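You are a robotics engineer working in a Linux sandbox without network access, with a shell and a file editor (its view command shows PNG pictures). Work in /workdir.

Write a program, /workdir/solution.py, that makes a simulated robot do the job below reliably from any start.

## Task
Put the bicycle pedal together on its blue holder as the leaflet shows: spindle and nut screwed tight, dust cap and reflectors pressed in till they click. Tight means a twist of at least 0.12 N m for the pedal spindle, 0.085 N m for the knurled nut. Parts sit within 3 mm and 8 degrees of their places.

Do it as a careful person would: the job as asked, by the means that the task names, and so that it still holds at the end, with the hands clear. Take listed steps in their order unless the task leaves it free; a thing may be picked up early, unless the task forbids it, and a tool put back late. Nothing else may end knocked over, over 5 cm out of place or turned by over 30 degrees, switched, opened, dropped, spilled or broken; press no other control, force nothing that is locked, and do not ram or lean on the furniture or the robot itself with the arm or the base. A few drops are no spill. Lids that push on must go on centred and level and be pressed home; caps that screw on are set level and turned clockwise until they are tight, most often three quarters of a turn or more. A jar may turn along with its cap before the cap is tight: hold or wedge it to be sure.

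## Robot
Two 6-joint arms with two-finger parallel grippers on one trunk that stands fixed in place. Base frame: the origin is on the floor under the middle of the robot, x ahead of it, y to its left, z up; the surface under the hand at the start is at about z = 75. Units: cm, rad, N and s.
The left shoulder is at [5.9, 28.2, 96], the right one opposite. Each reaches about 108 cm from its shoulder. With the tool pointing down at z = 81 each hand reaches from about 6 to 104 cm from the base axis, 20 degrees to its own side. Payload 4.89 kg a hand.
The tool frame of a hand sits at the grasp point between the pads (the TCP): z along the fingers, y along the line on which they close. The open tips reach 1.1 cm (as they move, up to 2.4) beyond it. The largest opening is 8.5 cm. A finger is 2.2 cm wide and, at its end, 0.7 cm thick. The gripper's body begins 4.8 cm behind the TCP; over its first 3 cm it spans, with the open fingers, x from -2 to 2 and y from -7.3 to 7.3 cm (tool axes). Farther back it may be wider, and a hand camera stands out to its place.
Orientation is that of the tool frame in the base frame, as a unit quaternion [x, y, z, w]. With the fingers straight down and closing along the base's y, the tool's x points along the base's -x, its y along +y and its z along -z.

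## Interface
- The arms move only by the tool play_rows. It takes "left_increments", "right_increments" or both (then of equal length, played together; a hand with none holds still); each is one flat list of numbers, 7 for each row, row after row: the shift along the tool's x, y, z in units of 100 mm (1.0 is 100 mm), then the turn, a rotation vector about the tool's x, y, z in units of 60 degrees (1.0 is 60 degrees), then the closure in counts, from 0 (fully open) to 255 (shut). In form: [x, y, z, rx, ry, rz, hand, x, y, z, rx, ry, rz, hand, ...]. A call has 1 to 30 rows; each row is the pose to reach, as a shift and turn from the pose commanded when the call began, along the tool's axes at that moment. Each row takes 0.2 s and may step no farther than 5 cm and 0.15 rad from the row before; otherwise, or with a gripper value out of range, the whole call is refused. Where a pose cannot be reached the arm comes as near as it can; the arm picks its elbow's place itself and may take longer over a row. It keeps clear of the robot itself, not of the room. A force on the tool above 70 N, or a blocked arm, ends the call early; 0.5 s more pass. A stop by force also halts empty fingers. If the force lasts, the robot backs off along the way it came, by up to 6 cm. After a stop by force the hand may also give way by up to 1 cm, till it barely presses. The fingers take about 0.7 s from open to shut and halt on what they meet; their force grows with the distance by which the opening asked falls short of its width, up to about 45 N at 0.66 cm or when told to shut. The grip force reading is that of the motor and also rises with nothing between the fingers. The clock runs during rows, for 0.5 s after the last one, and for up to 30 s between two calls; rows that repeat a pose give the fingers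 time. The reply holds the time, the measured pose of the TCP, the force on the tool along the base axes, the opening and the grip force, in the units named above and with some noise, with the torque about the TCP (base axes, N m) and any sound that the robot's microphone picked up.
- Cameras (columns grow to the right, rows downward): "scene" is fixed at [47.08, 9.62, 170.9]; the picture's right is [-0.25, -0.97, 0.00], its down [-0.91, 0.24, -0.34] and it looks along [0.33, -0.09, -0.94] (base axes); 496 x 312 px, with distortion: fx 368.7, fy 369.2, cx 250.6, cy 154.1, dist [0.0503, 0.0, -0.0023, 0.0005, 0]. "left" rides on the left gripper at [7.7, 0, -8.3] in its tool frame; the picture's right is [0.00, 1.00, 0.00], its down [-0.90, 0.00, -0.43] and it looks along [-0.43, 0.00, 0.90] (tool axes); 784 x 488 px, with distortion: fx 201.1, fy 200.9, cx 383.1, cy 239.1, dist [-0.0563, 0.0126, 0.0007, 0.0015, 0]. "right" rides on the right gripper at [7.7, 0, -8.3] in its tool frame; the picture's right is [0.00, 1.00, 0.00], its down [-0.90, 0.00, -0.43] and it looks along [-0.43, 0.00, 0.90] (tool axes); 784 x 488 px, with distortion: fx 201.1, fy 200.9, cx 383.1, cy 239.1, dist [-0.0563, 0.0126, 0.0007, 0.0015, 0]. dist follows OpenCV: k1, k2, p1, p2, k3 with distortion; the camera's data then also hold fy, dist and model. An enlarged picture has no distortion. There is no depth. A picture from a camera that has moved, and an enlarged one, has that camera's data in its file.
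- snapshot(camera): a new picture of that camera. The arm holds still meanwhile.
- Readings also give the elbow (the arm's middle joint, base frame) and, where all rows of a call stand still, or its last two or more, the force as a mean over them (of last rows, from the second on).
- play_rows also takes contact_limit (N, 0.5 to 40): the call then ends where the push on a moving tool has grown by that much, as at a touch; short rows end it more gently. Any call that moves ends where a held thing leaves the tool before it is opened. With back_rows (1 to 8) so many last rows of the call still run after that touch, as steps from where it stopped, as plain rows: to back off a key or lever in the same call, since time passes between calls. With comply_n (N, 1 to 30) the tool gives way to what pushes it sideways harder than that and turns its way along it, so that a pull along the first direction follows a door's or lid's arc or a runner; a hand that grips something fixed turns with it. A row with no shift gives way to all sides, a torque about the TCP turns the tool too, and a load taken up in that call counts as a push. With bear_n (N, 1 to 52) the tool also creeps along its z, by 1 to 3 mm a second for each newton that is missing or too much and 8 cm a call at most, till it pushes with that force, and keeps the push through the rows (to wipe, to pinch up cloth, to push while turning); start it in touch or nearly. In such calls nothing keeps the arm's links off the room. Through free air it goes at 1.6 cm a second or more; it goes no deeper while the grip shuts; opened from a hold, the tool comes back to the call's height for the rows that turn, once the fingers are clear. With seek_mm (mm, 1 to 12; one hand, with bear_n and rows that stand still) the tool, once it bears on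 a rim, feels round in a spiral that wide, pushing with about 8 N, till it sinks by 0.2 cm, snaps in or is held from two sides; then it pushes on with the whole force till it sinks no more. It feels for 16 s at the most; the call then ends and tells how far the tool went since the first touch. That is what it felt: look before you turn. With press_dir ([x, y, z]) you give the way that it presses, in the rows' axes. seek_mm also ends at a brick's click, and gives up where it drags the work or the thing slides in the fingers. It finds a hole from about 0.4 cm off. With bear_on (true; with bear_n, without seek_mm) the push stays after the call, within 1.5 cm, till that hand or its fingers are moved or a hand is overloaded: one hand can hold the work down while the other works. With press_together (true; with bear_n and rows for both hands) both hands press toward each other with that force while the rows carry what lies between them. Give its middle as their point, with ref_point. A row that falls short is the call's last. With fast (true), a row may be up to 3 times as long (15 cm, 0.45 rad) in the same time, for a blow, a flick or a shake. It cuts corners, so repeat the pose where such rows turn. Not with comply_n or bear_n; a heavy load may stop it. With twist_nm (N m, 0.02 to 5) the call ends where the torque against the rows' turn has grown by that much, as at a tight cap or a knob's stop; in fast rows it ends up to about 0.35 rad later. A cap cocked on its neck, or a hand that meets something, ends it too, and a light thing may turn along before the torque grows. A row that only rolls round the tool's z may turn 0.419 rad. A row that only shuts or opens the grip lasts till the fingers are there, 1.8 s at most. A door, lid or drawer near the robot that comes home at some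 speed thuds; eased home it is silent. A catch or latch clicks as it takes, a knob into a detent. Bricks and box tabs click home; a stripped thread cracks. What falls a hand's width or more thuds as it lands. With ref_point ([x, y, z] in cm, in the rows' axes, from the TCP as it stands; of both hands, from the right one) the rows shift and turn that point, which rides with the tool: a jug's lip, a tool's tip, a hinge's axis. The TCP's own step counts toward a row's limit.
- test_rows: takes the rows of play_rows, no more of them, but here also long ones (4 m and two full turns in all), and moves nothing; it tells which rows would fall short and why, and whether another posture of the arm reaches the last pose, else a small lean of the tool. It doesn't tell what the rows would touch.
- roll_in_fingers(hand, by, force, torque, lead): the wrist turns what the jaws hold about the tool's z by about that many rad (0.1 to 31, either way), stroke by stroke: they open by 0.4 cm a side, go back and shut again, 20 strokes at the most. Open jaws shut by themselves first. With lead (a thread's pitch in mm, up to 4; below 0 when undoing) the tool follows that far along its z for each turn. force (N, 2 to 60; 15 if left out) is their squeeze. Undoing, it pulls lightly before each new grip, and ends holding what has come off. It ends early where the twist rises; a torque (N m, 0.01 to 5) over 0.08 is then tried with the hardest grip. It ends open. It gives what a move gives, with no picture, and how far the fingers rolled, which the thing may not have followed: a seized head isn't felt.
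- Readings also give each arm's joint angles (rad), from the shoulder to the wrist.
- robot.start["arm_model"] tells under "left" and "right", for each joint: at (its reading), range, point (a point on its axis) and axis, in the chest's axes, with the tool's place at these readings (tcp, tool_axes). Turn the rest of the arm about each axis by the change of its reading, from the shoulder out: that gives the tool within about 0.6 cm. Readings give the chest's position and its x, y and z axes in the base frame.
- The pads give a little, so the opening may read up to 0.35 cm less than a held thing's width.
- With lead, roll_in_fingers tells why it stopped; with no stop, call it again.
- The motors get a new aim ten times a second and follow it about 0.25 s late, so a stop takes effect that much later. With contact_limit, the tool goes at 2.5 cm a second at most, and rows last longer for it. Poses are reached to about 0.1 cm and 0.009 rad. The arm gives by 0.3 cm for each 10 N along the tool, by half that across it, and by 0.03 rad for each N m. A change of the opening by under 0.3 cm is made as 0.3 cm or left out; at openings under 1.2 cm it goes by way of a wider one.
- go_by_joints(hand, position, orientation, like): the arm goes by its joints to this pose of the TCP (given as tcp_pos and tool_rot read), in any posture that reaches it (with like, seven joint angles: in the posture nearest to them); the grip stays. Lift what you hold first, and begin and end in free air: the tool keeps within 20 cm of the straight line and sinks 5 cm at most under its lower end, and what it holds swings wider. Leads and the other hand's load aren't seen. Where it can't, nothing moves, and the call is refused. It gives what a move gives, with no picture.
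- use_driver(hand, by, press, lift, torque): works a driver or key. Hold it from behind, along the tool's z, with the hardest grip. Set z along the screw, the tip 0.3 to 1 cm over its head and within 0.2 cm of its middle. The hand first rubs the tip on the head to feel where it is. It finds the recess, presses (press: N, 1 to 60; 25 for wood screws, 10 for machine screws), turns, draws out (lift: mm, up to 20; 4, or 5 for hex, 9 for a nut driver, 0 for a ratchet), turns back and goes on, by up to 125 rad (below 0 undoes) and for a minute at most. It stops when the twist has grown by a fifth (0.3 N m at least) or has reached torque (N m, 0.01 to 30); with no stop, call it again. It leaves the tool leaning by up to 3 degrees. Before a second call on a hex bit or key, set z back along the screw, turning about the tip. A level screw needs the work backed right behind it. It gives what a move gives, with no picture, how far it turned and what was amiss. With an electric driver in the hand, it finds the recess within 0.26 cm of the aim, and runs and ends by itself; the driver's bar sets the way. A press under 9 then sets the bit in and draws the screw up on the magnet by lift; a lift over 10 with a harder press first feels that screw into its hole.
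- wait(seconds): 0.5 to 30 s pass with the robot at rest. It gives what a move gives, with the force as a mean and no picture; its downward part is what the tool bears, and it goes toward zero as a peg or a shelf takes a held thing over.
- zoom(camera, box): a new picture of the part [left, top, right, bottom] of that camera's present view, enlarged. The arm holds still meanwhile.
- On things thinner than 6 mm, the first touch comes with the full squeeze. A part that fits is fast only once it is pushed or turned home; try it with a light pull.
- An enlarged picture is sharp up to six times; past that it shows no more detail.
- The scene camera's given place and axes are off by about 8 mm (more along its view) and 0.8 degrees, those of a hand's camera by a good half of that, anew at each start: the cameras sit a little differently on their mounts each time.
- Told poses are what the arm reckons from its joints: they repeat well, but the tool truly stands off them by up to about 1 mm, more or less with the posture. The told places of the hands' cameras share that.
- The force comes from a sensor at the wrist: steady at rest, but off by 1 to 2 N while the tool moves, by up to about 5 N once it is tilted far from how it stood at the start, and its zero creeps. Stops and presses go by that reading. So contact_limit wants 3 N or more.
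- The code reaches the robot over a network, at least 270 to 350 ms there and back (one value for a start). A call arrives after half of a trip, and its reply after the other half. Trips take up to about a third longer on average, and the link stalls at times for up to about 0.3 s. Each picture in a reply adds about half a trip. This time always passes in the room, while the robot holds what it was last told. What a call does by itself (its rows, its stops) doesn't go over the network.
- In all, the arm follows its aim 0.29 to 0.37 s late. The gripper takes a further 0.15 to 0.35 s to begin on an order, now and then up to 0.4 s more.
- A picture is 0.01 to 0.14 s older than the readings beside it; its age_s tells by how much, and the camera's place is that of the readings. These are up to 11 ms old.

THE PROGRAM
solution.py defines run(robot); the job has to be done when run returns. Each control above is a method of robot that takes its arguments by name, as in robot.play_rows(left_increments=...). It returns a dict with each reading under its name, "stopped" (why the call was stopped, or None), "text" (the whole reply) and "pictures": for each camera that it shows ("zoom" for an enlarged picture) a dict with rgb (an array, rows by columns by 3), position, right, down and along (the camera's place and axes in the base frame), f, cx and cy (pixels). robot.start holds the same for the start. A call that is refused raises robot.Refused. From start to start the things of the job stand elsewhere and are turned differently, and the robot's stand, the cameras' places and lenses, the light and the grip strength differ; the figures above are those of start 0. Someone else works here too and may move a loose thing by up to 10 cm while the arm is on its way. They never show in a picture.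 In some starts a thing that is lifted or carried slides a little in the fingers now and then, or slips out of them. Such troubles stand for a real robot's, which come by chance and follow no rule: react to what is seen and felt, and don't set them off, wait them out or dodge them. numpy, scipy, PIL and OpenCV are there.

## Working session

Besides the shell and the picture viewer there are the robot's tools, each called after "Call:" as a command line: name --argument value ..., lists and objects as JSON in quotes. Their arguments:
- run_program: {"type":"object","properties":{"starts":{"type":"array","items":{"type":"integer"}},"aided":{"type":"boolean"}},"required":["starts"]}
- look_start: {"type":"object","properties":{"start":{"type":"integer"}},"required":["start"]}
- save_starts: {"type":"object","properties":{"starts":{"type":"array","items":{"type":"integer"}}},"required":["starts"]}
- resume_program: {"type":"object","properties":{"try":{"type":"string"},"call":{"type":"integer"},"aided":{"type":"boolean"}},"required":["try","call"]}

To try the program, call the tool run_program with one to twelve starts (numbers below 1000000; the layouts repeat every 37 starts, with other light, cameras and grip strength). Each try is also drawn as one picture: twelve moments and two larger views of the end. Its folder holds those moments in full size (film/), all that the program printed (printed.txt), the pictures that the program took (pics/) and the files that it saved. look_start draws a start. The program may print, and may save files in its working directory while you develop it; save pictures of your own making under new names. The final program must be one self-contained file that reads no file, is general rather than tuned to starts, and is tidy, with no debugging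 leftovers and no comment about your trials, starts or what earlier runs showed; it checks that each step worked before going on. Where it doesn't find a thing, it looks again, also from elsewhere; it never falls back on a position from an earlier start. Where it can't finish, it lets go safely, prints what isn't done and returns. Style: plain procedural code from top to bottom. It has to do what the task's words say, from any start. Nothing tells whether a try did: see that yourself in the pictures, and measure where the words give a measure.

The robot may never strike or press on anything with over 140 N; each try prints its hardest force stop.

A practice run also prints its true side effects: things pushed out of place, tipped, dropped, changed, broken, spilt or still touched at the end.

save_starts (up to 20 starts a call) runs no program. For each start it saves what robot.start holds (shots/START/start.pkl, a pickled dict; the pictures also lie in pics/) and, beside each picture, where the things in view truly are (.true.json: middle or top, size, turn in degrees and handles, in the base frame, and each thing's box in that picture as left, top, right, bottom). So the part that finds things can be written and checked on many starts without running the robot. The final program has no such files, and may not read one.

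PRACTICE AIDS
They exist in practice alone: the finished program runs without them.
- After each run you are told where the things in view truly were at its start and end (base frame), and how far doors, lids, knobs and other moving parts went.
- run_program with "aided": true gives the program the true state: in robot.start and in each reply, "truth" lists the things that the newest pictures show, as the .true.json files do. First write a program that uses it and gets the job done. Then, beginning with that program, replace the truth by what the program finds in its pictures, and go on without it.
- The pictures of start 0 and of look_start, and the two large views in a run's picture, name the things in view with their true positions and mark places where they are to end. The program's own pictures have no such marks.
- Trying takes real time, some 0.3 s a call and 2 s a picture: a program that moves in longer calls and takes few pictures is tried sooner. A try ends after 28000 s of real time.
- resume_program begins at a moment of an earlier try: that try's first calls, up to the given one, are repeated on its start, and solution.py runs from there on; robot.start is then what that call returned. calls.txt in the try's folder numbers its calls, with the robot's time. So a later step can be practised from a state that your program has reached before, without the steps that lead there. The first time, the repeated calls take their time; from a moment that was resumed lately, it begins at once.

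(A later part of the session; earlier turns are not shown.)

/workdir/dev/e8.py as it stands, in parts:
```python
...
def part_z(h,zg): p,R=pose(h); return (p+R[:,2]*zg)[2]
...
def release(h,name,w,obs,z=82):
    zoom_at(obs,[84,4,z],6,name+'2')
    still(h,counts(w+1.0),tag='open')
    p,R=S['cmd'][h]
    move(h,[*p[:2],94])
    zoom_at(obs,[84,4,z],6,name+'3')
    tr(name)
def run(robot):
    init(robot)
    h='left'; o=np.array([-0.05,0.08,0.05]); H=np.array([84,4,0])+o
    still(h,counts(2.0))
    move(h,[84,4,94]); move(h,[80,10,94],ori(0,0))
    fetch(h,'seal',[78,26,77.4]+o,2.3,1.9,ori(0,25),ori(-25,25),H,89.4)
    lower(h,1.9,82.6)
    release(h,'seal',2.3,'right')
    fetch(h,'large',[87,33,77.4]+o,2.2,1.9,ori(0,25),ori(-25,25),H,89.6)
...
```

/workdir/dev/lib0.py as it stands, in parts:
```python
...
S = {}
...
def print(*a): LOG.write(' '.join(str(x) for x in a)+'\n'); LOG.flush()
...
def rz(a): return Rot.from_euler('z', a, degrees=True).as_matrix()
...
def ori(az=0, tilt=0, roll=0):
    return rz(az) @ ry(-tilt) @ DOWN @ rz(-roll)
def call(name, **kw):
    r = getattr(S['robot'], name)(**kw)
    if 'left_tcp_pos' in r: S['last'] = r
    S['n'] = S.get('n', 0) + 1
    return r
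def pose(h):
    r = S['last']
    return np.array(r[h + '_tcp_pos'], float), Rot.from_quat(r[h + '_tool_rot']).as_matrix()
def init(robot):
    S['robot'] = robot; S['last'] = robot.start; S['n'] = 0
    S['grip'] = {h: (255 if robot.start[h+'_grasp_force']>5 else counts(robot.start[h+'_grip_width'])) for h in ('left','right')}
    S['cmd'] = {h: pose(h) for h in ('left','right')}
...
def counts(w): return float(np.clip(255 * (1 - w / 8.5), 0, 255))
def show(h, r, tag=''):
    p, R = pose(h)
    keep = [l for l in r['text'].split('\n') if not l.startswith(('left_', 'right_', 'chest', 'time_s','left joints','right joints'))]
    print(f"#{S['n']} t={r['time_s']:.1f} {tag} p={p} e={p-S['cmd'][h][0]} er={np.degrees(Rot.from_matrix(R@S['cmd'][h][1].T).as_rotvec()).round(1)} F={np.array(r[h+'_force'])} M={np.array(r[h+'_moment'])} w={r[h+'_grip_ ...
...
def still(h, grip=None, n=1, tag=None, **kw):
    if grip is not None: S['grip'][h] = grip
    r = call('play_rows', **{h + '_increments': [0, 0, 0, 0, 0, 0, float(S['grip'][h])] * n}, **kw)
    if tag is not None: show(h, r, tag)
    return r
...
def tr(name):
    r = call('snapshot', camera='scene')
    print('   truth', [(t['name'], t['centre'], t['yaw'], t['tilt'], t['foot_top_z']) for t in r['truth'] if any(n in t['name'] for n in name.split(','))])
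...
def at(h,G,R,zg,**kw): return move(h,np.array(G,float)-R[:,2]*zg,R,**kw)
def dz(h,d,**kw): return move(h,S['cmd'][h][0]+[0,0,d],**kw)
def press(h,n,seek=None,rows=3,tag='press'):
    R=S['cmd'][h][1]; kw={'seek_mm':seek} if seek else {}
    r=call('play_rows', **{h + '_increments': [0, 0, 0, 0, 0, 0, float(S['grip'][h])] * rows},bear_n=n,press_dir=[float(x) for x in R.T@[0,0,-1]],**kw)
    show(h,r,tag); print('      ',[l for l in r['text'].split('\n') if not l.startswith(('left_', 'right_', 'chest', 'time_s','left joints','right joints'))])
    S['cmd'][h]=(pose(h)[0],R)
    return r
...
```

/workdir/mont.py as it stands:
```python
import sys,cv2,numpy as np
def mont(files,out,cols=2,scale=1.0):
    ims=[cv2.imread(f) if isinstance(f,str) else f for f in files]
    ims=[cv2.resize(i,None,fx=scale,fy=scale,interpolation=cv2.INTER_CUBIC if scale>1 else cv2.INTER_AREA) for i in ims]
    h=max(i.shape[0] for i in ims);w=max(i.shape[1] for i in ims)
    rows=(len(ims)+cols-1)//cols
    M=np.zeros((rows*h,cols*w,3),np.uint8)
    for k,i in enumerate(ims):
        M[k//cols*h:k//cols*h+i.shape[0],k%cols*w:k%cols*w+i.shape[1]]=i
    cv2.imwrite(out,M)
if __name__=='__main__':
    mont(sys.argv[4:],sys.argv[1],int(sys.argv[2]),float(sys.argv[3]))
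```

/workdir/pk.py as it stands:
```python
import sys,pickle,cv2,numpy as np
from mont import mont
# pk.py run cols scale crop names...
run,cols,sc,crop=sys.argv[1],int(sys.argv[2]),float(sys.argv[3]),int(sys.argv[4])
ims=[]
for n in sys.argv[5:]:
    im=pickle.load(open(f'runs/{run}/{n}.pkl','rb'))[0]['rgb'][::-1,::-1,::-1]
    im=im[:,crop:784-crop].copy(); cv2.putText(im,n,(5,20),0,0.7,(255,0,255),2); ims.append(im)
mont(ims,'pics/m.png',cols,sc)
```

```bash
cd /workdir; cut -c1-330 runs/011_start0/log.txt; python3 pk.py 011_start0 4 0.8 150 large1 large2 large3 sleeve3 body2 body3 small1 small2
```

```text
#7 t=232.5 at seal p=[77.18 26.02 79.2 ] e=[ 0.033 -0.06   0.028] er=[-0.1 -0.1  0.1] F=[ 0.2 -0.7 -0.2] M=[0.12 0.01 0.  ] w=3.56 g=0.0 None []
#9 t=234.8 grip p=[77.17 26.03 79.2 ] e=[ 0.023 -0.05   0.028] er=[-0.1 -0.1  0.1] F=[ 0.5 -0.4  0. ] M=[ 0.09  0.04 -0.02] w=2.28 g=44.5 None []
#11 t=237.4 lift p=[77.12 26.04 91.88] e=[-0.027 -0.04   0.058] er=[-0.1 -0.1  0.1] F=[ 0.2 -0.4 -1.6] M=[ 0.1  -0.08 -0.04] w=2.28 g=44.8 None []
#12 t=239.8 over p=[83.28  4.41 91.89] e=[ 0.058 -0.009  0.068] er=[-0.1 -0.1  0.2] F=[ 1.2 -0.6 -0.9] M=[ 0.08  0.13 -0.02] w=2.28 g=44.7 None []
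#13 t=241.0 over p=[83.17  4.42 91.35] e=[-0.052  0.001  0.028] er=[ 0.  -0.1  0.3] F=[ 0.9 -1.2 -1.3] M=[0.14 0.06 0.03] w=2.28 g=44.5 None []
#15 t=245.5 down p=[83.25  4.43 84.3 ] e=[0.028 0.011 0.007] er=[ 0.  -0.1  0.3] F=[ 0.7 -1.  -0.5] M=[0.14 0.08 0.03] w=2.28 g=45.4 None []
   part z 82.57867487563158
#17 t=247.4 open p=[83.25  4.43 84.3 ] e=[0.028 0.011 0.007] er=[ 0.  -0.1  0.3] F=[ 0.7 -1.1 -0.5] M=[0.17 0.08 0.04] w=3.28 g=0.1 None []
   truth [('seal ring', [84.0, 4.0, 81.9], -116.0, 21, [81.1, 82.6])]
#24 t=257.0 at large p=[86.07 33.   79.14] e=[-0.077 -0.08  -0.032] er=[ 0.1 -0.2  0. ] F=[ 0.2 -0.3 -0.7] M=[ 0.09 -0.03 -0.02] w=3.28 g=0.1 None []
#26 t=259.1 grip p=[86.06 33.01 79.15] e=[-0.087 -0.07  -0.022] er=[ 0.1 -0.2  0. ] F=[ 0.  -0.3 -0.5] M=[ 0.1  -0.07 -0.02] w=2.2 g=44.7 None []
#28 t=261.7 lift p=[86.1  33.08 91.97] e=[-0.047  0.    -0.052] er=[ 0.1 -0.1  0. ] F=[ 0.6 -0.6 -1.5] M=[ 0.11 -0.02 -0.03] w=2.2 g=45.2 None []
#29 t=264.3 over p=[83.26  4.36 91.98] e=[ 0.038 -0.059 -0.042] er=[-0.2 -0.1  0.2] F=[ 1.4 -0.7 -1.2] M=[0.09 0.14 0.  ] w=2.2 g=44.7 None []
#30 t=265.5 over p=[83.15  4.46 91.53] e=[-0.072  0.041  0.008] er=[-0.3 -0.1  0.2] F=[ 0.7 -1.2 -1.1] M=[0.16 0.06 0.04] w=2.2 g=45.4 None []
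#32 t=270.4 down p=[83.21  4.43 84.14] e=[-0.012  0.011 -0.   ] er=[-0.3 -0.1  0.2] F=[ 1.2 -1.1  0.2] M=[ 0.1   0.15 -0.01] w=2.2 g=45.1 stopped in row 17 (left hand): the force on the tool changed []
   part z 82.42158773983154
#33 t=276.8 seek p=[83.1   4.44 84.08] e=[-0.122  0.021 -0.06 ] er=[-0.2 -0.9 -0.6] F=[ 2.2 -1.2 -0.5] M=[0.13 0.1  0.05] w=2.2 g=45.2 stopped in row 3 (left hand): it sank and bears again, or is ['the left tool went since the first touch: [-0.08, 0.0, -0.03]']
       ['the left tool went since the first touch: [-0.08, 0.0, -0.03]', 'stopped in row 3 (left hand): it sank and bears again, or is held from two sides; the commanded pose is now the measured one']
   part z 82.37111765712348
#34 t=278.4 down p=[83.1   4.44 84.08] e=[0. 0. 0.] er=[-0.2 -1.  -0.6] F=[ 1.7 -1.2  0.1] M=[0.11 0.09 0.02] w=2.2 g=44.7 stopped in row 2 (left hand): the force on the tool changed  []
   part z 82.37270217830496
#35 t=284.4 seek p=[83.1   4.45 84.04] e=[ 0.    0.01 -0.04] er=[-0.4 -1.6 -0.9] F=[ 1.9 -1.9  0.1] M=[0.14 0.07 0.05] w=2.2 g=44.7 stopped in row 3 (left hand): it sank and bears again, or is ['the left tool went since the first touch: [0.01, 0.01, -0.03]']
       ['the left tool went since the first touch: [0.01, 0.01, -0.03]', 'stopped in row 3 (left hand): it sank and bears again, or is held from two sides; the commanded pose is now the measured one']
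   part z 82.34156108237445
#36 t=286.0 down p=[83.1   4.45 84.04] e=[0. 0. 0.] er=[-0.5 -1.8 -0.9] F=[ 1.1 -1.4  0.4] M=[ 0.12 -0.02  0.03] w=2.2 g=44.8 stopped in row 2 (left hand): the force on the tool changed  []
   part z 82.34481213677863
#37 t=291.9 seek p=[83.1   4.45 84.  ] e=[ 0.    0.   -0.04] er=[-0.6 -2.3 -1.4] F=[ 2.4 -2.2  0.3] M=[0.21 0.13 0.05] w=2.2 g=45.0 stopped in row 3 (left hand): it sank and bears again, or is ['the left tool went since the first touch: [-0.02, 0.01, -0.03]']
       ['the left tool went since the first touch: [-0.02, 0.01, -0.03]', 'stopped in row 3 (left hand): it sank and bears again, or is held from two sides; the commanded pose is now the measured one']
   part z 82.31216444479094
#39 t=294.1 open p=[83.1   4.45 84.  ] e=[0. 0. 0.] er=[-0.6 -2.3 -1.4] F=[ 1.2 -1.6 -0.7] M=[0.21 0.1  0.05] w=3.16 g=0.0 None []
   truth [('large bearing', [84.0, 4.0, 82.3], -116.0, 1, [81.9, 82.7])]
#46 t=302.3 at sleeve p=[92.26  2.66 81.4 ] e=[ 0.048 -0.02  -0.009] er=[-0.8 -2.4 -1.2] F=[ 0.7 -1.1 -0.1] M=[0.16 0.11 0.01] w=2.56 g=0.1 None []
#48 t=304.5 grip p=[92.25  2.65 81.41] e=[ 0.038 -0.03   0.001] er=[-0.8 -2.4 -1.2] F=[ 0.5 -1.2  0.4] M=[0.11 0.16 0.01] w=1.4 g=44.8 None []
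#50 t=307.1 lift p=[91.72  2.82 95.05] e=[-0.492  0.14  -0.009] er=[-0.7 -2.3 -1.2] F=[ 1.5 -1.  -1.1] M=[ 0.14  0.2  -0.02] w=1.4 g=45.0 None []
#51 t=308.7 over p=[83.23  4.62 94.61] e=[-0.439  0.409 -0.449] er=[-0.7 -2.1 -1.4] F=[ 1.  -0.4 -0.8] M=[ 0.08  0.13 -0.02] w=1.4 g=44.8 None []
#52 t=309.9 over p=[83.63  4.16 94.64] e=[-0.039 -0.051  0.081] er=[-0.7 -2.1 -1.5] F=[ 0.3 -0.6 -0.8] M=[0.09 0.03 0.01] w=1.4 g=44.8 None []
#54 t=314.0 down p=[83.78  4.14 88.45] e=[ 0.111 -0.071  0.185] er=[-0.7 -2.  -1.5] F=[-4.7  1.5  2. ] M=[0.12 0.18 0.01] w=1.4 g=45.1 None []
   part z 87.30296940407719
#55 t=315.2 wig [1, 0, 0] 0.1 p=[83.87  4.14 88.49] e=[ 0.101 -0.071  0.225] er=[-0.6 -1.7 -1.5] F=[-7.2  2.4  2.5] M=[0.14 0.28 0.  ] w=1.4 g=44.8 None []
#56 t=316.4 wig [1, 0, 0] 0.2 p=[83.92  4.13 88.49] e=[ 0.051 -0.081  0.225] er=[-0.7 -1.5 -1.5] F=[-7.6  2.3  2.3] M=[ 0.15  0.36 -0.01] w=1.4 g=44.7 None []
#58 t=318.8 wig [-1, 0, 0] 0.1 p=[83.74  4.12 88.39] e=[ 0.171 -0.091  0.125] er=[-0.7 -2.  -1.5] F=[-3.2  0.6  0. ] M=[0.12 0.14 0.  ] w=1.4 g=44.9 None []
#59 t=320.0 wig [-1, 0, 0] 0.2 p=[83.71  4.09 88.38] e=[ 0.241 -0.121  0.115] er=[-0.7 -2.1 -1.5] F=[ 0.1  1.8 -0.5] M=[0.12 0.08 0.  ] w=1.4 g=44.3 None []
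#61 t=322.5 wig [0, 1, 0] 0.1 p=[83.75  4.11 88.37] e=[ 0.081 -0.201  0.105] er=[-0.7 -2.  -1.5] F=[-3.5 -0.5 -0.5] M=[ 0.08  0.14 -0.01] w=1.4 g=44.1 None []
#62 t=323.7 wig [0, 1, 0] 0.2 p=[83.76  4.14 88.37] e=[ 0.091 -0.271  0.105] er=[-0.8 -2.1 -1.6] F=[-3.4 -2.4 -0.7] M=[ 0.07  0.09 -0.01] w=1.4 g=44.6 None []
#64 t=326.1 wig [0, -1, 0] 0.1 p=[83.81  4.1  88.37] e=[ 0.141 -0.011  0.105] er=[-0.7 -2.  -1.5] F=[-4.2  4.2  0.1] M=[ 0.1   0.15 -0.02] w=1.4 g=44.4 None []
#65 t=327.4 wig [0, -1, 0] 0.2 p=[83.81  4.09 88.36] e=[0.141 0.079 0.095] er=[-0.6 -2.  -1.5] F=[-4.5  6.2  0. ] M=[0.16 0.1  0.01] w=1.4 g=44.6 None []
#67 t=330.3 down p=[83.79  4.12 87.94] e=[ 0.121 -0.091 -0.   ] er=[-0.6 -2.2 -1.5] F=[-2.9  1.1  0.6] M=[0.15 0.16 0.02] w=1.4 g=45.1 stopped in row 3 (left hand): the force on the tool changed  []
   part z 86.7941927660941
#68 t=344.4 seek p=[83.77  4.09 87.88] e=[ 0.101 -0.121 -0.06 ] er=[-0.5 -2.3 -3.5] F=[ 1.3  0.3 -0.2] M=[ 0.04 -0.06  0.  ] w=1.36 g=44.7 stopped in row 3 (left hand): it sank and bears again, or is ['the left tool went since the first touch: [-0.03, -0.01, -0.07]']
       ['the left tool went since the first touch: [-0.03, -0.01, -0.07]', 'stopped in row 3 (left hand): it sank and bears again, or is held from two sides; the commanded pose is now the measured one']
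   part z 86.73432283963025
#69 t=345.9 down p=[83.78  4.09 87.87] e=[ 0.01  0.   -0.  ] er=[-0.5 -2.3 -3.5] F=[ 0.6 -0.2  0.2] M=[ 0.04  0.   -0.01] w=1.36 g=45.0 stopped in row 2 (left hand): the force on the tool changed  []
   part z 86.72432283963026
#70 t=351.9 seek p=[83.73  4.13 87.86] e=[-0.04  0.04 -0.01] er=[-0.7 -2.9 -4.1] F=[ 2.5 -1.  -0.1] M=[ 0.11  0.19 -0.01] w=1.36 g=44.7 stopped in row 3 (left hand): it sank and bears again, or is ['the left tool went since the first touch: [-0.05, 0.04, -0.02]']
       ['the left tool went since the first touch: [-0.05, 0.04, -0.02]', 'stopped in row 3 (left hand): it sank and bears again, or is held from two sides; the commanded pose is now the measured one']
   part z 86.71805565276514
#71 t=353.6 down p=[83.73  4.13 87.86] e=[0. 0. 0.] er=[-0.8 -3.  -4.1] F=[ 1.6 -1.   0.2] M=[0.09 0.06 0.  ] w=1.36 g=44.6 stopped in row 2 (left hand): the force on the tool changed  []
   part z 86.7189264189377
#72 t=362.5 seek p=[83.76  4.21 87.83] e=[ 0.03  0.08 -0.03] er=[-1.5 -3.2 -4.6] F=[ 0.7 -2.2  0.3] M=[ 0.12  0.1  -0.01] w=1.36 g=45.3 stopped in row 3 (left hand): it sank and bears again, or is ['the left tool went since the first touch: [0.02, 0.07, -0.02]']
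       ['the left tool went since the first touch: [0.02, 0.07, -0.02]', 'stopped in row 3 (left hand): it sank and bears again, or is held from two sides; the commanded pose is now the measured one']
   part z 86.69227404967806
#74 t=364.7 open p=[83.76  4.21 87.84] e=[0.   0.   0.01] er=[-1.5 -3.2 -4.4] F=[ 0.9 -0.8 -0.2] M=[ 0.12  0.12 -0.01] w=2.37 g=0.1 None []
   truth [('spacer sleeve', [84.1, 4.0, 85.1], -146.0, 0, [82.6, 87.6])]
#83 t=380.4 at body p=[ 92.22 -15.93  82.81] e=[ 0.025 -0.009  0.078] er=[0.1 0.2 0. ] F=[0.4 0.3 0.6] M=[-0.09  0.04  0.03] w=3.96 g=0.1 None []
#85 t=382.8 grip p=[ 92.21 -15.92  82.76] e=[0.015 0.001 0.028] er=[-0.   0.2  0. ] F=[-0.2  0.6  0.8] M=[-0.11 -0.01  0.01] w=2.8 g=45.1 None []
#87 t=385.3 lift p=[ 92.21 -15.9   96.57] e=[0.015 0.021 0.018] er=[ 0.  -0.  -0.2] F=[-0.3  1.  -1.2] M=[-0.17 -0.04 -0.01] w=2.8 g=44.7 None []
#88 t=387.6 over p=[83.93  3.71 96.61] e=[0.01  0.032 0.058] er=[ 0.1 -0.   0. ] F=[-0.2  0.5 -0.7] M=[-0.11 -0.02  0.  ] w=2.8 g=45.0 None []
#89 t=388.8 over p=[83.93  3.62 96.  ] e=[ 0.01  -0.058 -0.052] er=[ 0.1 -0.   0. ] F=[-0.2  0.2 -1.2] M=[-0.05 -0.04  0.01] w=2.8 g=44.7 None []
#91 t=393.9 down p=[83.98  3.62 88.46] e=[ 0.06  -0.058 -0.   ] er=[ 0.  -0.1  0.1] F=[0.2 0.1 1.4] M=[-0.09 -0.03  0.03] w=2.8 g=44.9 stopped in row 17 (right hand): the force on the tool change []
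   part z 87.10798770973666
#92 t=402.2 seek p=[84.07  3.74 88.4 ] e=[ 0.15   0.062 -0.06 ] er=[-0.6 -0.3  0. ] F=[ 0.  -2.4  1.1] M=[-0.13  0.03  0.02] w=2.8 g=44.4 stopped in row 3 (right hand): it sank and bears again, or i ['the right tool went since the first touch: [0.1, 0.16, -0.09]']
       ['the right tool went since the first touch: [0.1, 0.16, -0.09]', 'stopped in row 3 (right hand): it sank and bears again, or is held from two sides; the commanded pose is now the measured one']
   part z 87.04387872871982
#93 t=403.8 down p=[84.07  3.74 88.4 ] e=[0. 0. 0.] er=[-0.5 -0.2  0.1] F=[0.3 0.1 0.9] M=[-0.12  0.    0.01] w=2.8 g=44.5 stopped in row 2 (right hand): the force on the tool changed []
   part z 87.04436102630972
#94 t=410.5 seek p=[83.96  3.55 88.36] e=[-0.11 -0.19 -0.04] er=[ 0.3 -0.3  0.1] F=[0.6 1.9 1.5] M=[-0.13 -0.01  0.01] w=2.8 g=45.0 stopped in row 3 (right hand): it sank and bears again, or i ['the right tool went since the first touch: [-0.1, -0.21, -0.04]']
       ['the right tool went since the first touch: [-0.1, -0.21, -0.04]', 'stopped in row 3 (right hand): it sank and bears again, or is held from two sides; the commanded pose is now the measured one']
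   part z 87.009480051655
#95 t=412.2 down p=[83.96  3.56 88.36] e=[0.   0.01 0.  ] er=[ 0.3 -0.5  0.1] F=[0.2 1.5 1.7] M=[-0.15  0.02  0.03] w=2.8 g=45.1 stopped in row 2 (right hand): the force on the tool changed []
   part z 87.00950754327363
#96 t=429.8 seek p=[84.13  3.61 88.18] e=[ 0.17  0.06 -0.18] er=[-0.5  0.2  0.7] F=[-2.7  1.5  8.4] M=[-0.01  0.14 -0.08] w=2.8 g=45.3 None ['the right tool went since the first touch: [0.18, 0.07, -0.17]']
       ['the right tool went since the first touch: [0.18, 0.07, -0.17]']
   part z 86.82443848104106
#98 t=432.8 open p=[84.13  3.61 88.17] e=[ 0.    0.   -0.01] er=[-0.5  0.2  0.7] F=[-0.5  0.6  0.4] M=[-0.11 -0.07 -0.01] w=3.84 g=0.0 None []
   truth [('pedal body', [84.1, 4.0, 84.7], 90.0, 0, [81.6, 87.8])]
#105 t=442.3 at small p=[77.87 -8.99 79.54] e=[-0.05 -0.03 -0.14] er=[-0.6  0.1  0.2] F=[0.3 0.1 0.6] M=[-0.05  0.06  0.03] w=3.04 g=0.0 None []
#107 t=444.4 grip p=[77.87 -8.99 79.58] e=[-0.05 -0.03 -0.1 ] er=[-0.6  0.1 -0.3] F=[0.3 0.3 0.8] M=[-0.06  0.04  0.02] w=1.76 g=44.4 None []
#109 t=447.0 lift p=[77.88 -8.92 92.43] e=[-0.04  0.04 -0.07] er=[-0.6  0.1 -0.3] F=[ 0.5 -0.2 -0.2] M=[ 0.01  0.06 -0.01] w=1.76 g=44.2 None []
#110 t=449.1 over p=[83.53  3.54 92.27] e=[-0.39 -0.5  -0.23] er=[-0.6  0.1 -0.3] F=[-0.1  0.4 -0.1] M=[-0.06 -0.02  0.01] w=1.76 g=44.8 None ['right hand out of reach, approached as far as the arm can: row 4 (row 4: joint 3 at its en']
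#111 t=450.3 over p=[83.63  3.7  92.13] e=[-0.29 -0.34  0.13] er=[-0.6 -0.1 -0.3] F=[0.6 0.1 0.5] M=[-0.04  0.08  0.  ] w=1.76 g=45.6 None ['right hand out of reach, approached as far as the arm can: row 1 (row 1: joint 3 at its en']
#113 t=452.6 down p=[83.62  3.69 91.69] e=[-0.3  -0.35 -0.  ] er=[-0.6 -0.  -0.3] F=[0.2 0.  0.6] M=[-0.07  0.05  0.01] w=1.76 g=44.3 stopped in row 3 (right hand): the force on the tool changed []
   part z 89.49011435985969
#114 t=463.3 seek p=[83.84  3.84 91.5 ] e=[-0.08 -0.2  -0.19] er=[ 0.9 -0.7 -0. ] F=[0.5 1.5 1.1] M=[-0.04 -0.08  0.  ] w=1.72 g=44.3 stopped in row 3 (right hand): it sank and bears again, or i ['right hand out of reach, approached as far as the arm can: row 3 (row 3: joint 3 at its en', 'the right tool went since the first tou
       ['right hand out of reach, approached as far as the arm can: row 3 (row 3: joint 3 at its end (1 is at the shoulder); short by 0.0 cm and 0.0 rad)', 'the right tool went since the first touch: [0.19, 0.18, -0.19]', 'stopped in row 3 (right hand): it sank and bears again, or is held from two sides; the commanded pose is no
   part z 89.30044029411647
#115 t=464.9 down p=[83.84  3.85 91.5 ] e=[0.   0.01 0.  ] er=[ 0.9 -0.7  0.1] F=[-0.2  0.5  0.8] M=[-0.02 -0.03  0.  ] w=1.72 g=45.1 stopped in row 2 (right hand): the force on the tool changed []
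   part z 89.30044010342431
#116 t=470.1 seek p=[83.86  3.89 91.49] e=[ 0.02  0.05 -0.01] er=[ 0.3 -0.5 -0. ] F=[-0.8 -0.6  0. ] M=[-0.12  0.1   0.02] w=1.72 g=44.9 stopped in row 3 (right hand): it sank and bears again, or i ['the right tool went since the first touch: [0.04, 0.06, 0.0]']
       ['the right tool went since the first touch: [0.04, 0.06, 0.0]', 'stopped in row 3 (right hand): it sank and bears again, or is held from two sides; the commanded pose is now the measured one']
   part z 89.29012769436613
#117 t=471.6 down p=[83.86  3.88 91.49] e=[ 0.   -0.01  0.  ] er=[ 0.5 -0.6 -0. ] F=[-0.4  0.3  0.5] M=[-0.1   0.02  0.01] w=1.72 g=44.6 stopped in row 2 (right hand): the force on the tool changed []
   part z 89.29019814325757
#118 t=478.2 seek p=[83.8   3.83 91.47] e=[-0.06 -0.06 -0.02] er=[ 1.2 -1.3  0.1] F=[0.7 2.1 0.4] M=[0.   0.   0.02] w=1.72 g=45.1 stopped in row 3 (right hand): it sank and bears again, or i ['the right tool went since the first touch: [-0.05, -0.05, -0.02]']
       ['the right tool went since the first touch: [-0.05, -0.05, -0.02]', 'stopped in row 3 (right hand): it sank and bears again, or is held from two sides; the commanded pose is now the measured one']
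   part z 89.27102530458106
#119 t=479.5 wig [1, 0, 0] 0.1 p=[83.83  3.84 91.47] e=[-0.07  0.01  0.  ] er=[ 1.2 -1.1  0.1] F=[-2.2  0.9 -0.6] M=[-0.05  0.14  0.  ] w=1.72 g=44.9 None []
#120 t=480.7 wig [1, 0, 0] 0.2 p=[83.85  3.84 91.47] e=[-0.15  0.01  0.  ] er=[ 1.2 -1.   0.1] F=[-5.   1.2  0.3] M=[-0.04  0.1   0.01] w=1.72 g=45.0 None []
#122 t=483.1 wig [-1, 0, 0] 0.1 p=[83.79  3.83 91.47] e=[0.09 0.   0.  ] er=[ 1.2 -1.4 -0. ] F=[ 3.7  2.5 -0.4] M=[ 0.01 -0.04  0.01] w=1.72 g=45.0 None []
#123 t=484.3 wig [-1, 0, 0] 0.2 p=[83.73  3.86 91.47] e=[0.13 0.03 0.  ] er=[ 1.3 -1.6 -0. ] F=[ 5.2  2.7 -1.1] M=[-0.06 -0.08  0.01] w=1.72 g=44.8 None []
#125 t=486.8 wig [0, 1, 0] 0.1 p=[83.79  3.88 91.46] e=[-0.01 -0.05 -0.01] er=[ 1.1 -1.3  0.1] F=[-0.9 -2.4 -0.2] M=[-0.1   0.05  0.02] w=1.72 g=44.6 None []
#126 t=488.0 wig [0, 1, 0] 0.2 p=[83.79  3.88 91.46] e=[-0.01 -0.15 -0.01] er=[ 1.1 -1.3  0.1] F=[-0.8 -2.3  0. ] M=[-0.12  0.04  0.02] w=1.72 g=45.1 None []
#128 t=490.4 wig [0, -1, 0] 0.1 p=[83.78  3.85 91.46] e=[-0.02  0.12 -0.01] er=[ 1.2 -1.3  0.1] F=[1.5 2.5 0.3] M=[0.01 0.   0.  ] w=1.72 g=44.9 None []
#129 t=491.7 wig [0, -1, 0] 0.2 p=[83.79  3.84 91.46] e=[-0.01  0.21 -0.01] er=[ 1.4 -1.3  0.1] F=[ 0.1  5.6 -0.1] M=[ 0.03 -0.01  0.01] w=1.72 g=45.0 None []
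#131 t=494.4 down p=[83.79  3.86 91.46] e=[-0.01  0.03 -0.  ] er=[ 1.1 -1.3 -0. ] F=[0.  0.3 0.6] M=[-0.02  0.02  0.02] w=1.72 g=44.4 stopped in row 3 (right hand): the force on the tool changed []
   part z 89.2609597278503
#132 t=501.8 seek p=[83.81  3.9  91.44] e=[ 0.01  0.07 -0.02] er=[ 0.6 -1.2  0.1] F=[-0.4 -0.6 -0.2] M=[-0.11  0.06  0.01] w=1.72 g=44.6 stopped in row 3 (right hand): it sank and bears again, or i ['the right tool went since the first touch: [0.03, 0.04, -0.01]']
       ['the right tool went since the first touch: [0.03, 0.04, -0.01]', 'stopped in row 3 (right hand): it sank and bears again, or is held from two sides; the commanded pose is now the measured one']
   part z 89.24057211728405
#133 t=503.3 down p=[83.8   3.9  91.44] e=[-0.01  0.    0.  ] er=[ 0.6 -1.2  0.1] F=[ 0.2 -0.7  0. ] M=[-0.06  0.01  0.  ] w=1.72 g=45.2 stopped in row 3 (right hand): the force on the tool changed []
   part z 89.24057211728405
#134 t=509.1 seek p=[83.77  3.85 91.43] e=[-0.04 -0.05 -0.01] er=[ 1.3 -1.8  0.1] F=[ 0.6  1.4 -0.1] M=[-0.04  0.04  0.  ] w=1.72 g=44.6 stopped in row 3 (right hand): it sank and bears again, or i ['the right tool went since the first touch: [-0.03, -0.05, -0.01]']
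       ['the right tool went since the first touch: [-0.03, -0.05, -0.01]', 'stopped in row 3 (right hand): it sank and bears again, or is held from two sides; the commanded pose is now the measured one']
   part z 89.2317071095232
#135 t=510.6 down p=[83.78  3.86 91.43] e=[0.01 0.01 0.  ] er=[ 1.3 -1.8  0.1] F=[0.2 0.8 0.6] M=[-0.09  0.04  0.  ] w=1.72 g=44.5 stopped in row 3 (right hand): the force on the tool changed []
   part z 89.2317071095232
#136 t=518.0 seek p=[83.79  3.9  91.42] e=[ 0.02  0.05 -0.01] er=[ 0.7 -1.6  0.4] F=[ 0.1 -1.   0.5] M=[-0.11  0.03  0.  ] w=1.72 g=44.6 stopped in row 3 (right hand): it sank and bears again, or i ['the right tool went since the first touch: [0.03, 0.04, -0.01]']
       ['the right tool went since the first touch: [0.03, 0.04, -0.01]', 'stopped in row 3 (right hand): it sank and bears again, or is held from two sides; the commanded pose is now the measured one']
   part z 89.22103036349935
#138 t=520.3 open p=[83.79  3.9  91.41] e=[ 0.    0.   -0.01] er=[ 0.7 -1.6  0.4] F=[0.3 0.3 0.4] M=[-0.07  0.04  0.  ] w=2.84 g=0.0 None []
   truth [('small bearing', [84.1, 3.9, 89.3], -85.0, 7, [88.7, 89.8])]
#146 t=529.8 at nut p=[ 77.94 -16.96  79.4 ] e=[ 0.02  0.   -0.03] er=[ 0.9 -1.7  0.4] F=[0.3 0.2 0.1] M=[-0.05  0.08  0.02] w=2.84 g=0.1 None []
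#148 t=531.9 grip p=[ 77.92 -16.96  79.4 ] e=[ 0.    0.   -0.03] er=[ 0.9 -1.7  0.4] F=[0.5 0.  0.3] M=[-0.02  0.09  0.02] w=1.68 g=45.0 None []
#150 t=534.5 lift p=[ 77.58 -17.21  92.37] e=[-0.34 -0.25 -0.03] er=[ 0.9 -1.7  0.4] F=[ 0.5  0.7 -0.5] M=[-0.13  0.08  0.01] w=1.68 g=44.8 None []
#151 t=536.7 over p=[83.42  3.91 92.93] e=[-0.5  -0.13  0.53] er=[ 0.9 -1.7  0.5] F=[0.6 0.3 0.3] M=[-0.06  0.1   0.01] w=1.68 g=45.0 None []
#152 t=537.9 over p=[83.78  3.98 92.26] e=[-0.14 -0.06  0.36] er=[ 1.  -1.7  0.5] F=[-2.4  0.1  7.5] M=[-0.04  0.16  0.01] w=1.68 g=45.3 None []
#154 t=539.9 down p=[83.86  4.   92.26] e=[-0.06 -0.04  0.  ] er=[ 0.9 -1.7  0.5] F=[0.  0.2 1. ] M=[-0.02  0.07  0.01] w=1.68 g=44.7 stopped in row 3 (right hand): the force on the tool changed []
90.16122972566505
   truth [('seal ring', [84.1, 3.9, 81.2], -116.0, 0, [81.0, 81.4]), ('large bearing', [84.1, 4.0, 82.0], -113.0, 0, [81.6, 82.4]), ('spacer sleeve', [84.1, 3.9, 84.8], -149.0, 0, [82.3, 87.3]), ('pedal body', [84.2, 4.0, 84.7], 90.0, 0, [81.6, 87.8]), ('small bearing', [84.1, 3.9, 89.3], -85.0, 1, [88.8, 89.7]), ('knurled nut',
```

View /workdir/pics/m.png

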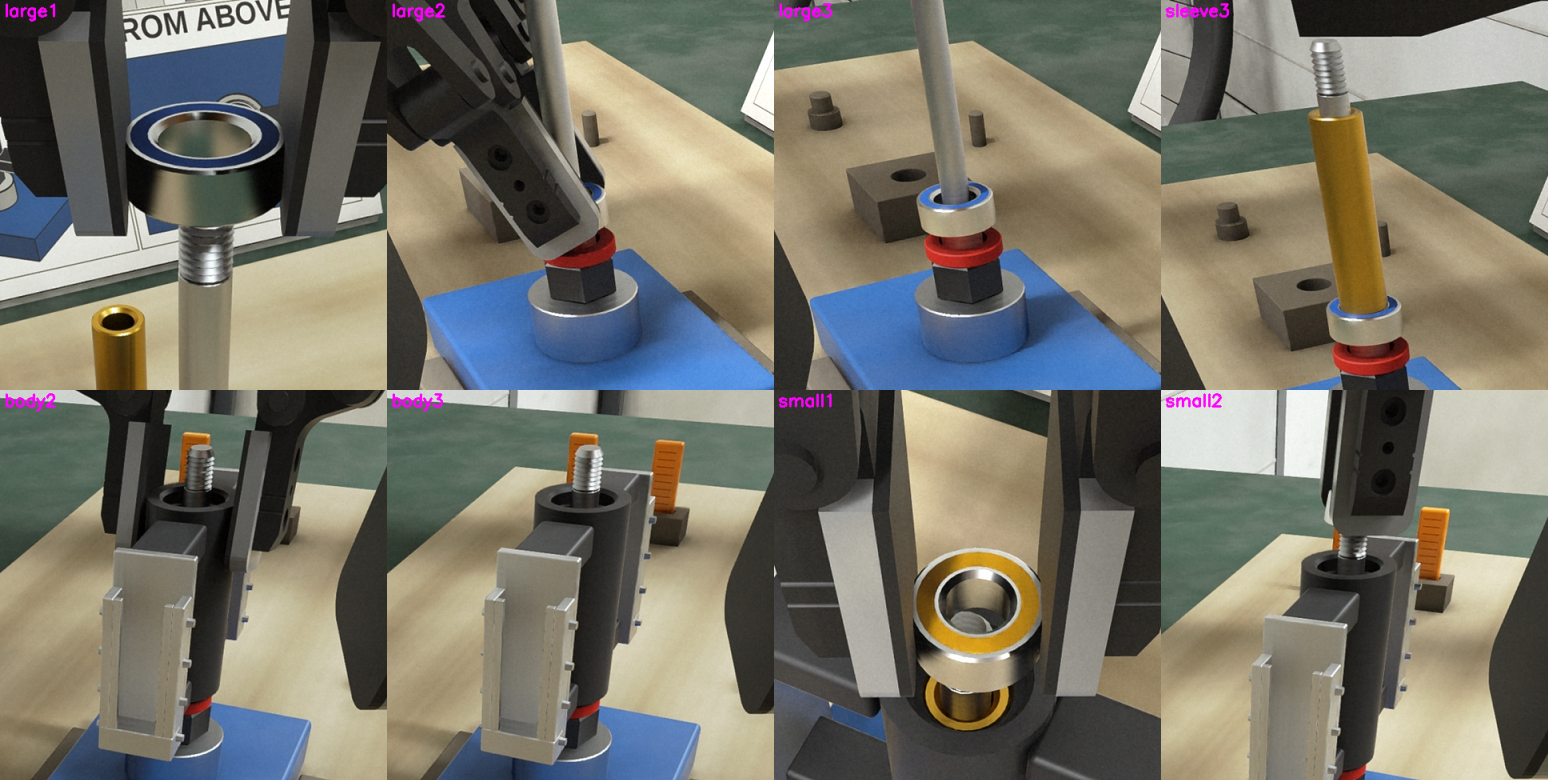

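```bash
cd /workdir/dev; sed -n 60,70p ../runs/011_start0/calls.txt | cut -c1-200; grep -n "" ../runs/011_start0/calls.txt | sed -n 30,36p | cut -c1-200
python3 - <<'EOF'
s=open('e8.py').read()
open('lib0.py','a').write(s[:s.index('def run(')])
EOF
cat > e9.py <<'EOF'
def run(robot):
    init(robot)
    h='left'
    print(robot.start['text'])
    for n in (5,10,15,20,30):
        r=press(h,n,rows=8,tag=f'press {n}'); print(part_z(h,1.9)); tr('large,seal,holder')
    print(r['text'])
    release(h,'large',2.2,'right')
EOF
cat lib0.py e9.py > ../solution.py
```

```text
60 259.1 s play_rows
61 259.5 s zoom
62 261.7 s play_rows
63 264.3 s play_rows
64 265.5 s play_rows
65 265.8 s zoom
66 270.4 s play_rows
67 276.8 s play_rows
68 278.4 s play_rows
69 284.4 s play_rows
70 286.0 s play_rows
30:30 157.9 s snapshot
31:31 187.9 s roll_in_fingers
32:32 188.3 s zoom
33:33 188.8 s snapshot
34:34 219.4 s roll_in_fingers
35:35 221.0 s play_rows
36:36 222.4 s play_rows
```

Call:
resume_program --try "runs/011_start0" --call 66 --aided true

```text
start 0: the program ran to its end; ended at 292 s after 15 calls; force stops 0; side effects: none; picture: runs/012_start0/film.png
truly, at the start (base frame, cm): seal ring middle [78.0, 26.0, 77.4], turned -90.0 degrees; large bearing middle [87.0, 33.0, 77.4], turned -90.0 degrees; spacer sleeve middle [92.5, 2.4, 78.7], turned -162.0 degrees; pedal body middle [92.3, -15.6, 79.2], turned 86.0 degrees; small bearing middle [78.0, -9.0, 77.4], turned -90.0 degrees; pedal spindle middle [87.0, 19.0, 82.0], turned -90.0 degrees; knurled nut middle [78.0, -17.0, 77.2], turned -90.0 degrees; dust cap middle [75.7, -31.9, 77.2], turned -161.0 degrees; pedal reflector middle [87.5, -26.0, 79.1], turned -90.0 degrees; pedal reflector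 middle [92.5, -26.0, 79.1], turned -90.0 degrees; pedal holder middle [84.0, 4.0, 78.0], turned -90.0 degrees; pedal project board middle [84.0, 4.0, 76.7], turned -90.0 degrees
truly, at the end (base frame, cm): seal ring middle [84.1, 4.0, 81.2], turned -116.0 degrees; large bearing middle [84.1, 4.0, 81.9], turned -115.0 degrees; spacer sleeve middle [92.5, 2.4, 78.7], turned -162.0 degrees; pedal body middle [92.3, -15.6, 79.2], turned 86.0 degrees; small bearing middle [78.0, -9.0, 77.4], turned -90.0 degrees; pedal spindle middle [84.0, 4.0, 83.9], turned -78.0 degrees; knurled nut middle [78.0, -17.0, 77.2], turned -90.0 degrees; dust cap middle [75.7, -31.9, 77.2], turned -161.0 degrees; pedal reflector middle [87.5, -26.0, 79.1], turned -90.0 degrees; pedal reflector middle [92.5, -26.0, 79.1], turned -90.0 degrees; pedal holder middle [84.0, 4.0, 78.0], turned -90.0 degrees; pedal project board middle [84.0, 4.0, 76.7], turned -90.0 degrees; pedal leaflet middle [112.5, 7.5, 88.3], turned -91.0 degrees
```

```bash
cd /workdir; cut -c1-330 runs/012_start0/log.txt | grep -v "^left_\|^right_\|^       \[\]"; python3 pk.py 012_start0 2 1.0 100 large2 large3
```

```text
time_s: 270.4
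left joints allow a turn about the tool's z of: [2.793, -3.142]
chest position: [-0.01, 0.0, 96.0]
chest axes: [[1.0, 0.0, 0.0], [0.0, 1.0, 0.0], [0.0, 0.0, 1.0]]
stopped in row 17 (left hand): the force on the tool changed by as much as was asked; the commanded pose now lies on the row's line, as far along as the tool got
#1 t=273.0 press 5 p=[83.21  4.44 84.1 ] e=[-0.01  0.   -0.01] er=[-0.1 -0.1 -0. ] F=[-0.4 -0.4  6.1] M=[0.1  0.12 0.  ] w=2.2 g=44.7 None []
82.38349067073524
   truth [('seal ring', [84.0, 4.0, 81.2], -116.0, 0, [81.0, 81.4]), ('large bearing', [84.0, 4.0, 82.4], -115.0, 1, [82.0, 82.8]), ('pedal holder', [84.0, 4.0, 78.0], -90.0, 0, [76.2, 79.8])]
#3 t=276.2 press 10 p=[83.21  4.44 84.1 ] e=[0. 0. 0.] er=[-0.2 -0.3 -0. ] F=[-0.8 -0.1  9.6] M=[ 0.08  0.15 -0.02] w=2.2 g=44.4 None []
82.38695339296456
   truth [('seal ring', [84.0, 4.0, 81.2], -116.0, 0, [81.0, 81.4]), ('large bearing', [84.0, 4.0, 82.4], -115.0, 1, [82.0, 82.8]), ('pedal holder', [84.0, 4.0, 78.0], -90.0, 0, [76.2, 79.8])]
#5 t=279.3 press 15 p=[83.21  4.44 84.09] e=[ 0.    0.   -0.01] er=[-0.1 -0.5 -0. ] F=[-1.6  0.2 14.4] M=[ 0.06  0.18 -0.02] w=2.2 g=45.0 None []
82.37816078441182
   truth [('seal ring', [84.0, 4.0, 81.2], -116.0, 0, [81.0, 81.4]), ('large bearing', [84.0, 4.0, 82.4], -115.0, 1, [82.0, 82.8]), ('pedal holder', [84.0, 4.0, 78.0], -90.0, 0, [76.2, 79.8])]
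#7 t=282.5 press 20 p=[83.21  4.43 84.08] e=[ 0.   -0.01 -0.01] er=[-0.3 -0.7 -0. ] F=[-2.6  0.9 19. ] M=[ 0.01  0.14 -0.05] w=2.2 g=44.8 None []
82.3716663168227
   truth [('seal ring', [84.0, 4.0, 81.2], -116.0, 0, [81.0, 81.4]), ('large bearing', [84.0, 4.0, 82.4], -115.0, 1, [82.0, 82.8]), ('pedal holder', [84.0, 4.0, 78.0], -90.0, 0, [76.2, 79.8])]
#9 t=285.6 press 30 p=[83.2   4.41 83.52] e=[-0.01 -0.02 -0.56] er=[-0.4 -1.1 -0. ] F=[-6.5 -0.5 28.9] M=[ 0.04  0.04 -0.01] w=2.2 g=44.3 None []
81.81840849495806
   truth [('seal ring', [84.1, 4.0, 81.2], -116.0, 0, [81.0, 81.4]), ('large bearing', [84.1, 4.0, 81.8], -115.0, 2, [81.4, 82.3]), ('pedal holder', [84.0, 4.0, 78.0], -90.0, 0, [76.2, 79.8])]
time_s: 285.6
left joints allow a turn about the tool's z of: [2.793, -3.142]
chest position: [-0.08, 0.01, 95.99]
chest axes: [[1.0, 0.0, 0.001], [0.0, 1.0, 0.0], [-0.001, 0.0, 1.0]]
#12 t=289.1 open p=[83.2   4.41 83.52] e=[0. 0. 0.] er=[-0.5 -1.2 -0. ] F=[ 0.9 -0.9 -0.3] M=[0.13 0.1  0.02] w=3.16 g=0.0 None []
   truth [('large bearing', [84.1, 4.0, 81.9], -115.0, 2, [81.4, 82.3])]
```

View /workdir/pics/m.png

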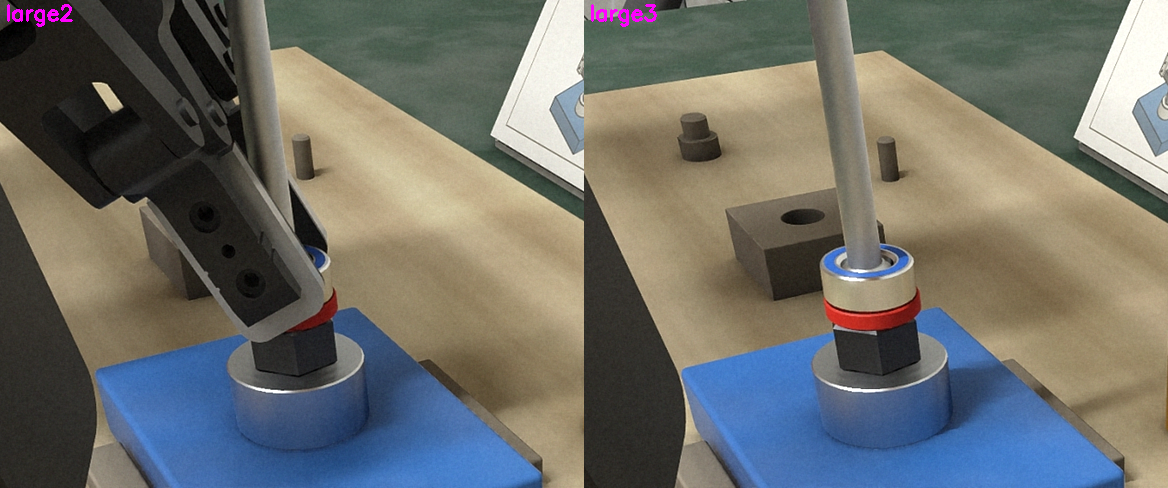

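```bash
cd /workdir/dev; cat >> lib0.py <<'EOF'
def twist(h,G,angles,tag='twist',rise=None,**kw):
    """turn about the vertical through G"""
    p0,R0=S['cmd'][h]; ax=R0.T@[0,0,1.]; rows=[]
    for i,a in enumerate(angles):
        rows+=list(ax*(rise[i] if rise is not None else 0)/10)+list(ax*a/60)+[S['grip'][h]]
    if 'bear_n' in kw: kw['press_dir']=[float(-x) for x in ax]
    r=call('play_rows',**{h+'_increments':[float(x) for x in rows]},ref_point=[float(x) for x in R0.T@(np.array(G)-p0)],**kw)
    Q=rz(angles[-1]); S['cmd'][h]=(G+Q@(p0-G)+[0,0,rise[-1] if rise is not None else 0],Q@R0)
    if tag: show(h,r,tag)
    if r['stopped'] or 'bear_n' in kw: S['cmd'][h]=pose(h)
    return r
EOF
cat > e9.py <<'EOF'
def run(robot):
    init(robot)
    h='left'
    R=ori(-25,25); S['cmd'][h]=(pose(h)[0],R)
    G=lambda: S['cmd'][h][0]+S['cmd'][h][1][:,2]*1.9
    twist(h,G(),[0,0,0,4,8,4,0,-4,-8,-4,0,4,8,4,0,-4,-8,-4,0,0,0],bear_n=8); print(part_z(h,1.9)); tr('large')
    twist(h,G(),[0,0,0,4,8,4,0,-4,-8,-4,0,4,8,4,0,-4,-8,-4,0,0,0],bear_n=12); print(part_z(h,1.9)); tr('large')
    for k in range(8):
        dz(h,0.12,hold=2,tag='up'); print(part_z(h,1.9))
    at(h,[83.95,4.08,83.2],R,1.9,tag='set'); tr('large')
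    still(h,counts(3.2)); tr('large')
    still(h,n=10); tr('large')
    release(h,'large',2.2,'right')
EOF
cat lib0.py e9.py > ../solution.py
```

```text
(no output)
```

Call:
resume_program --try "runs/011_start0" --call 66 --aided true

```text
start 0: the program ran to its end; ended at 308 s after 23 calls; force stops 0; side effects: none; picture: runs/013_start0/film.png
truly, at the start (base frame, cm): seal ring middle [78.0, 26.0, 77.4], turned -90.0 degrees; large bearing middle [87.0, 33.0, 77.4], turned -90.0 degrees; spacer sleeve middle [92.5, 2.4, 78.7], turned -162.0 degrees; pedal body middle [92.3, -15.6, 79.2], turned 86.0 degrees; small bearing middle [78.0, -9.0, 77.4], turned -90.0 degrees; pedal spindle middle [87.0, 19.0, 82.0], turned -90.0 degrees; knurled nut middle [78.0, -17.0, 77.2], turned -90.0 degrees; dust cap middle [75.7, -31.9, 77.2], turned -161.0 degrees; pedal reflector middle [87.5, -26.0, 79.1], turned -90.0 degrees; pedal reflector middle [92.5, -26.0, 79.1], turned -90.0 degrees; pedal holder middle [84.0, 4.0, 78.0], turned -90.0 degrees; pedal project board middle [84.0, 4.0, 76.7], turned -90.0 degrees
truly, at the end (base frame, cm): seal ring middle [84.1, 4.1, 81.2], turned -115.0 degrees; large bearing middle [84.1, 4.1, 81.8], turned -115.0 degrees; spacer sleeve middle [92.5, 2.4, 78.7], turned -162.0 degrees; pedal body middle [92.3, -15.6, 79.2], turned 86.0 degrees; small bearing middle [78.0, -9.0, 77.4], turned -90.0 degrees; pedal spindle middle [84.1, 4.1, 83.9], turned -76.0 degrees; knurled nut middle [78.0, -17.0, 77.2], turned -90.0 degrees; dust cap middle [75.7, -31.9, 77.2], turned -161.0 degrees; pedal reflector middle [87.5, -26.0, 79.1], turned -90.0 degrees; pedal reflector middle [92.5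, -26.0, 79.1], turned -90.0 degrees; pedal holder middle [84.1, 4.1, 78.0], turned -90.0 degrees; pedal project board middle [84.0, 4.0, 76.7], turned -90.0 degrees; pedal leaflet middle [112.5, 7.5, 88.3], turned -91.0 degrees
```

```bash
cd /workdir; cut -c1-330 runs/013_start0/log.txt
```

```text
#1 t=275.6 twist p=[83.2   4.41 83.9 ] e=[-0.02 -0.03 -0.21] er=[-0.3 -0.3 -0.1] F=[-1.5 -0.8  7.4] M=[ 0.13  0.06 -0.06] w=2.2 g=45.3 None []
82.18325030391868
   truth [('large bearing', [84.0, 4.0, 82.2], -115.0, 1, [81.7, 82.6])]
#3 t=281.4 twist p=[83.18  4.41 83.57] e=[-0.02  0.   -0.33] er=[ 0.1 -0.2  0. ] F=[-1.4 -2.3 10.9] M=[ 0.08  0.05 -0.12] w=2.2 g=44.6 None []
81.8560093100635
   truth [('large bearing', [84.0, 4.0, 81.8], -115.0, 0, [81.4, 82.2])]
#5 t=283.5 up p=[83.18  4.4  83.57] e=[ 0.   -0.01 -0.12] er=[-0.   0.   0.1] F=[-1.  -2.6  9.6] M=[ 0.13  0.07 -0.05] w=2.2 g=45.0 None []
81.85608800892192
#6 t=285.1 up p=[83.19  4.41 83.58] e=[ 0.01  0.   -0.23] er=[-0.   0.   0.1] F=[-0.7 -2.6  7.5] M=[ 0.09  0.03 -0.04] w=2.2 g=45.0 None []
81.86608800892192
#7 t=286.7 up p=[83.19  4.41 83.58] e=[ 0.01  0.   -0.35] er=[0.1 0.1 0.3] F=[-0.2 -2.8  6.2] M=[ 0.11  0.06 -0.04] w=2.2 g=45.0 None []
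81.86391255297313
#8 t=288.3 up p=[83.19  4.41 83.58] e=[ 0.01  0.   -0.47] er=[0.1 0.1 0.3] F=[-0.1 -2.7  4.5] M=[ 0.07  0.04 -0.03] w=2.2 g=44.7 None []
81.86391255297313
#9 t=290.0 up p=[83.2   4.41 83.58] e=[ 0.02  0.   -0.59] er=[0.1 0.2 0.3] F=[ 0.8 -3.3  1.2] M=[ 0.05  0.06 -0.03] w=2.2 g=44.4 None []
81.86236173841414
#10 t=291.6 up p=[83.2   4.4  83.58] e=[ 0.02 -0.01 -0.71] er=[0.2 0.4 0.2] F=[ 1.5 -1.2 -0.9] M=[ 0.06  0.09 -0.03] w=2.2 g=45.0 None []
81.8592778514841
#11 t=293.2 up p=[83.2   4.41 83.58] e=[ 0.02  0.   -0.83] er=[0.2 0.4 0.2] F=[ 1.1 -3.8 -2.8] M=[ 0.09  0.1  -0.01] w=2.2 g=45.1 None []
81.8592778514841
#12 t=294.8 up p=[83.2   4.4  83.59] e=[ 0.02 -0.01 -0.94] er=[0.3 0.6 0.3] F=[ 0.2 -1.2 -6.9] M=[0.13 0.09 0.  ] w=2.2 g=45.0 None []
81.86706955966561
#13 t=296.0 set p=[83.31  4.46 83.64] e=[ 0.088  0.041 -1.282] er=[0.2 0.8 0.2] F=[  1.   -1.6 -15.3] M=[0.13 0.29 0.01] w=2.2 g=45.2 None []
   truth [('large bearing', [84.1, 4.1, 81.9], -115.0, 1, [81.5, 82.4])]
   truth [('large bearing', [84.1, 4.1, 81.8], -115.0, 1, [81.4, 82.3])]
   truth [('large bearing', [84.1, 4.1, 81.8], -115.0, 1, [81.4, 82.3])]
#20 t=304.8 open p=[83.34  4.43 83.61] e=[ 0.118  0.011 -1.312] er=[0.2 0.8 0.2] F=[ 1.3 -0.7 -0.4] M=[ 0.11  0.16 -0.01] w=3.16 g=0.0 None []
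   truth [('large bearing', [84.1, 4.1, 81.8], -115.0, 1, [81.4, 82.3])]
```

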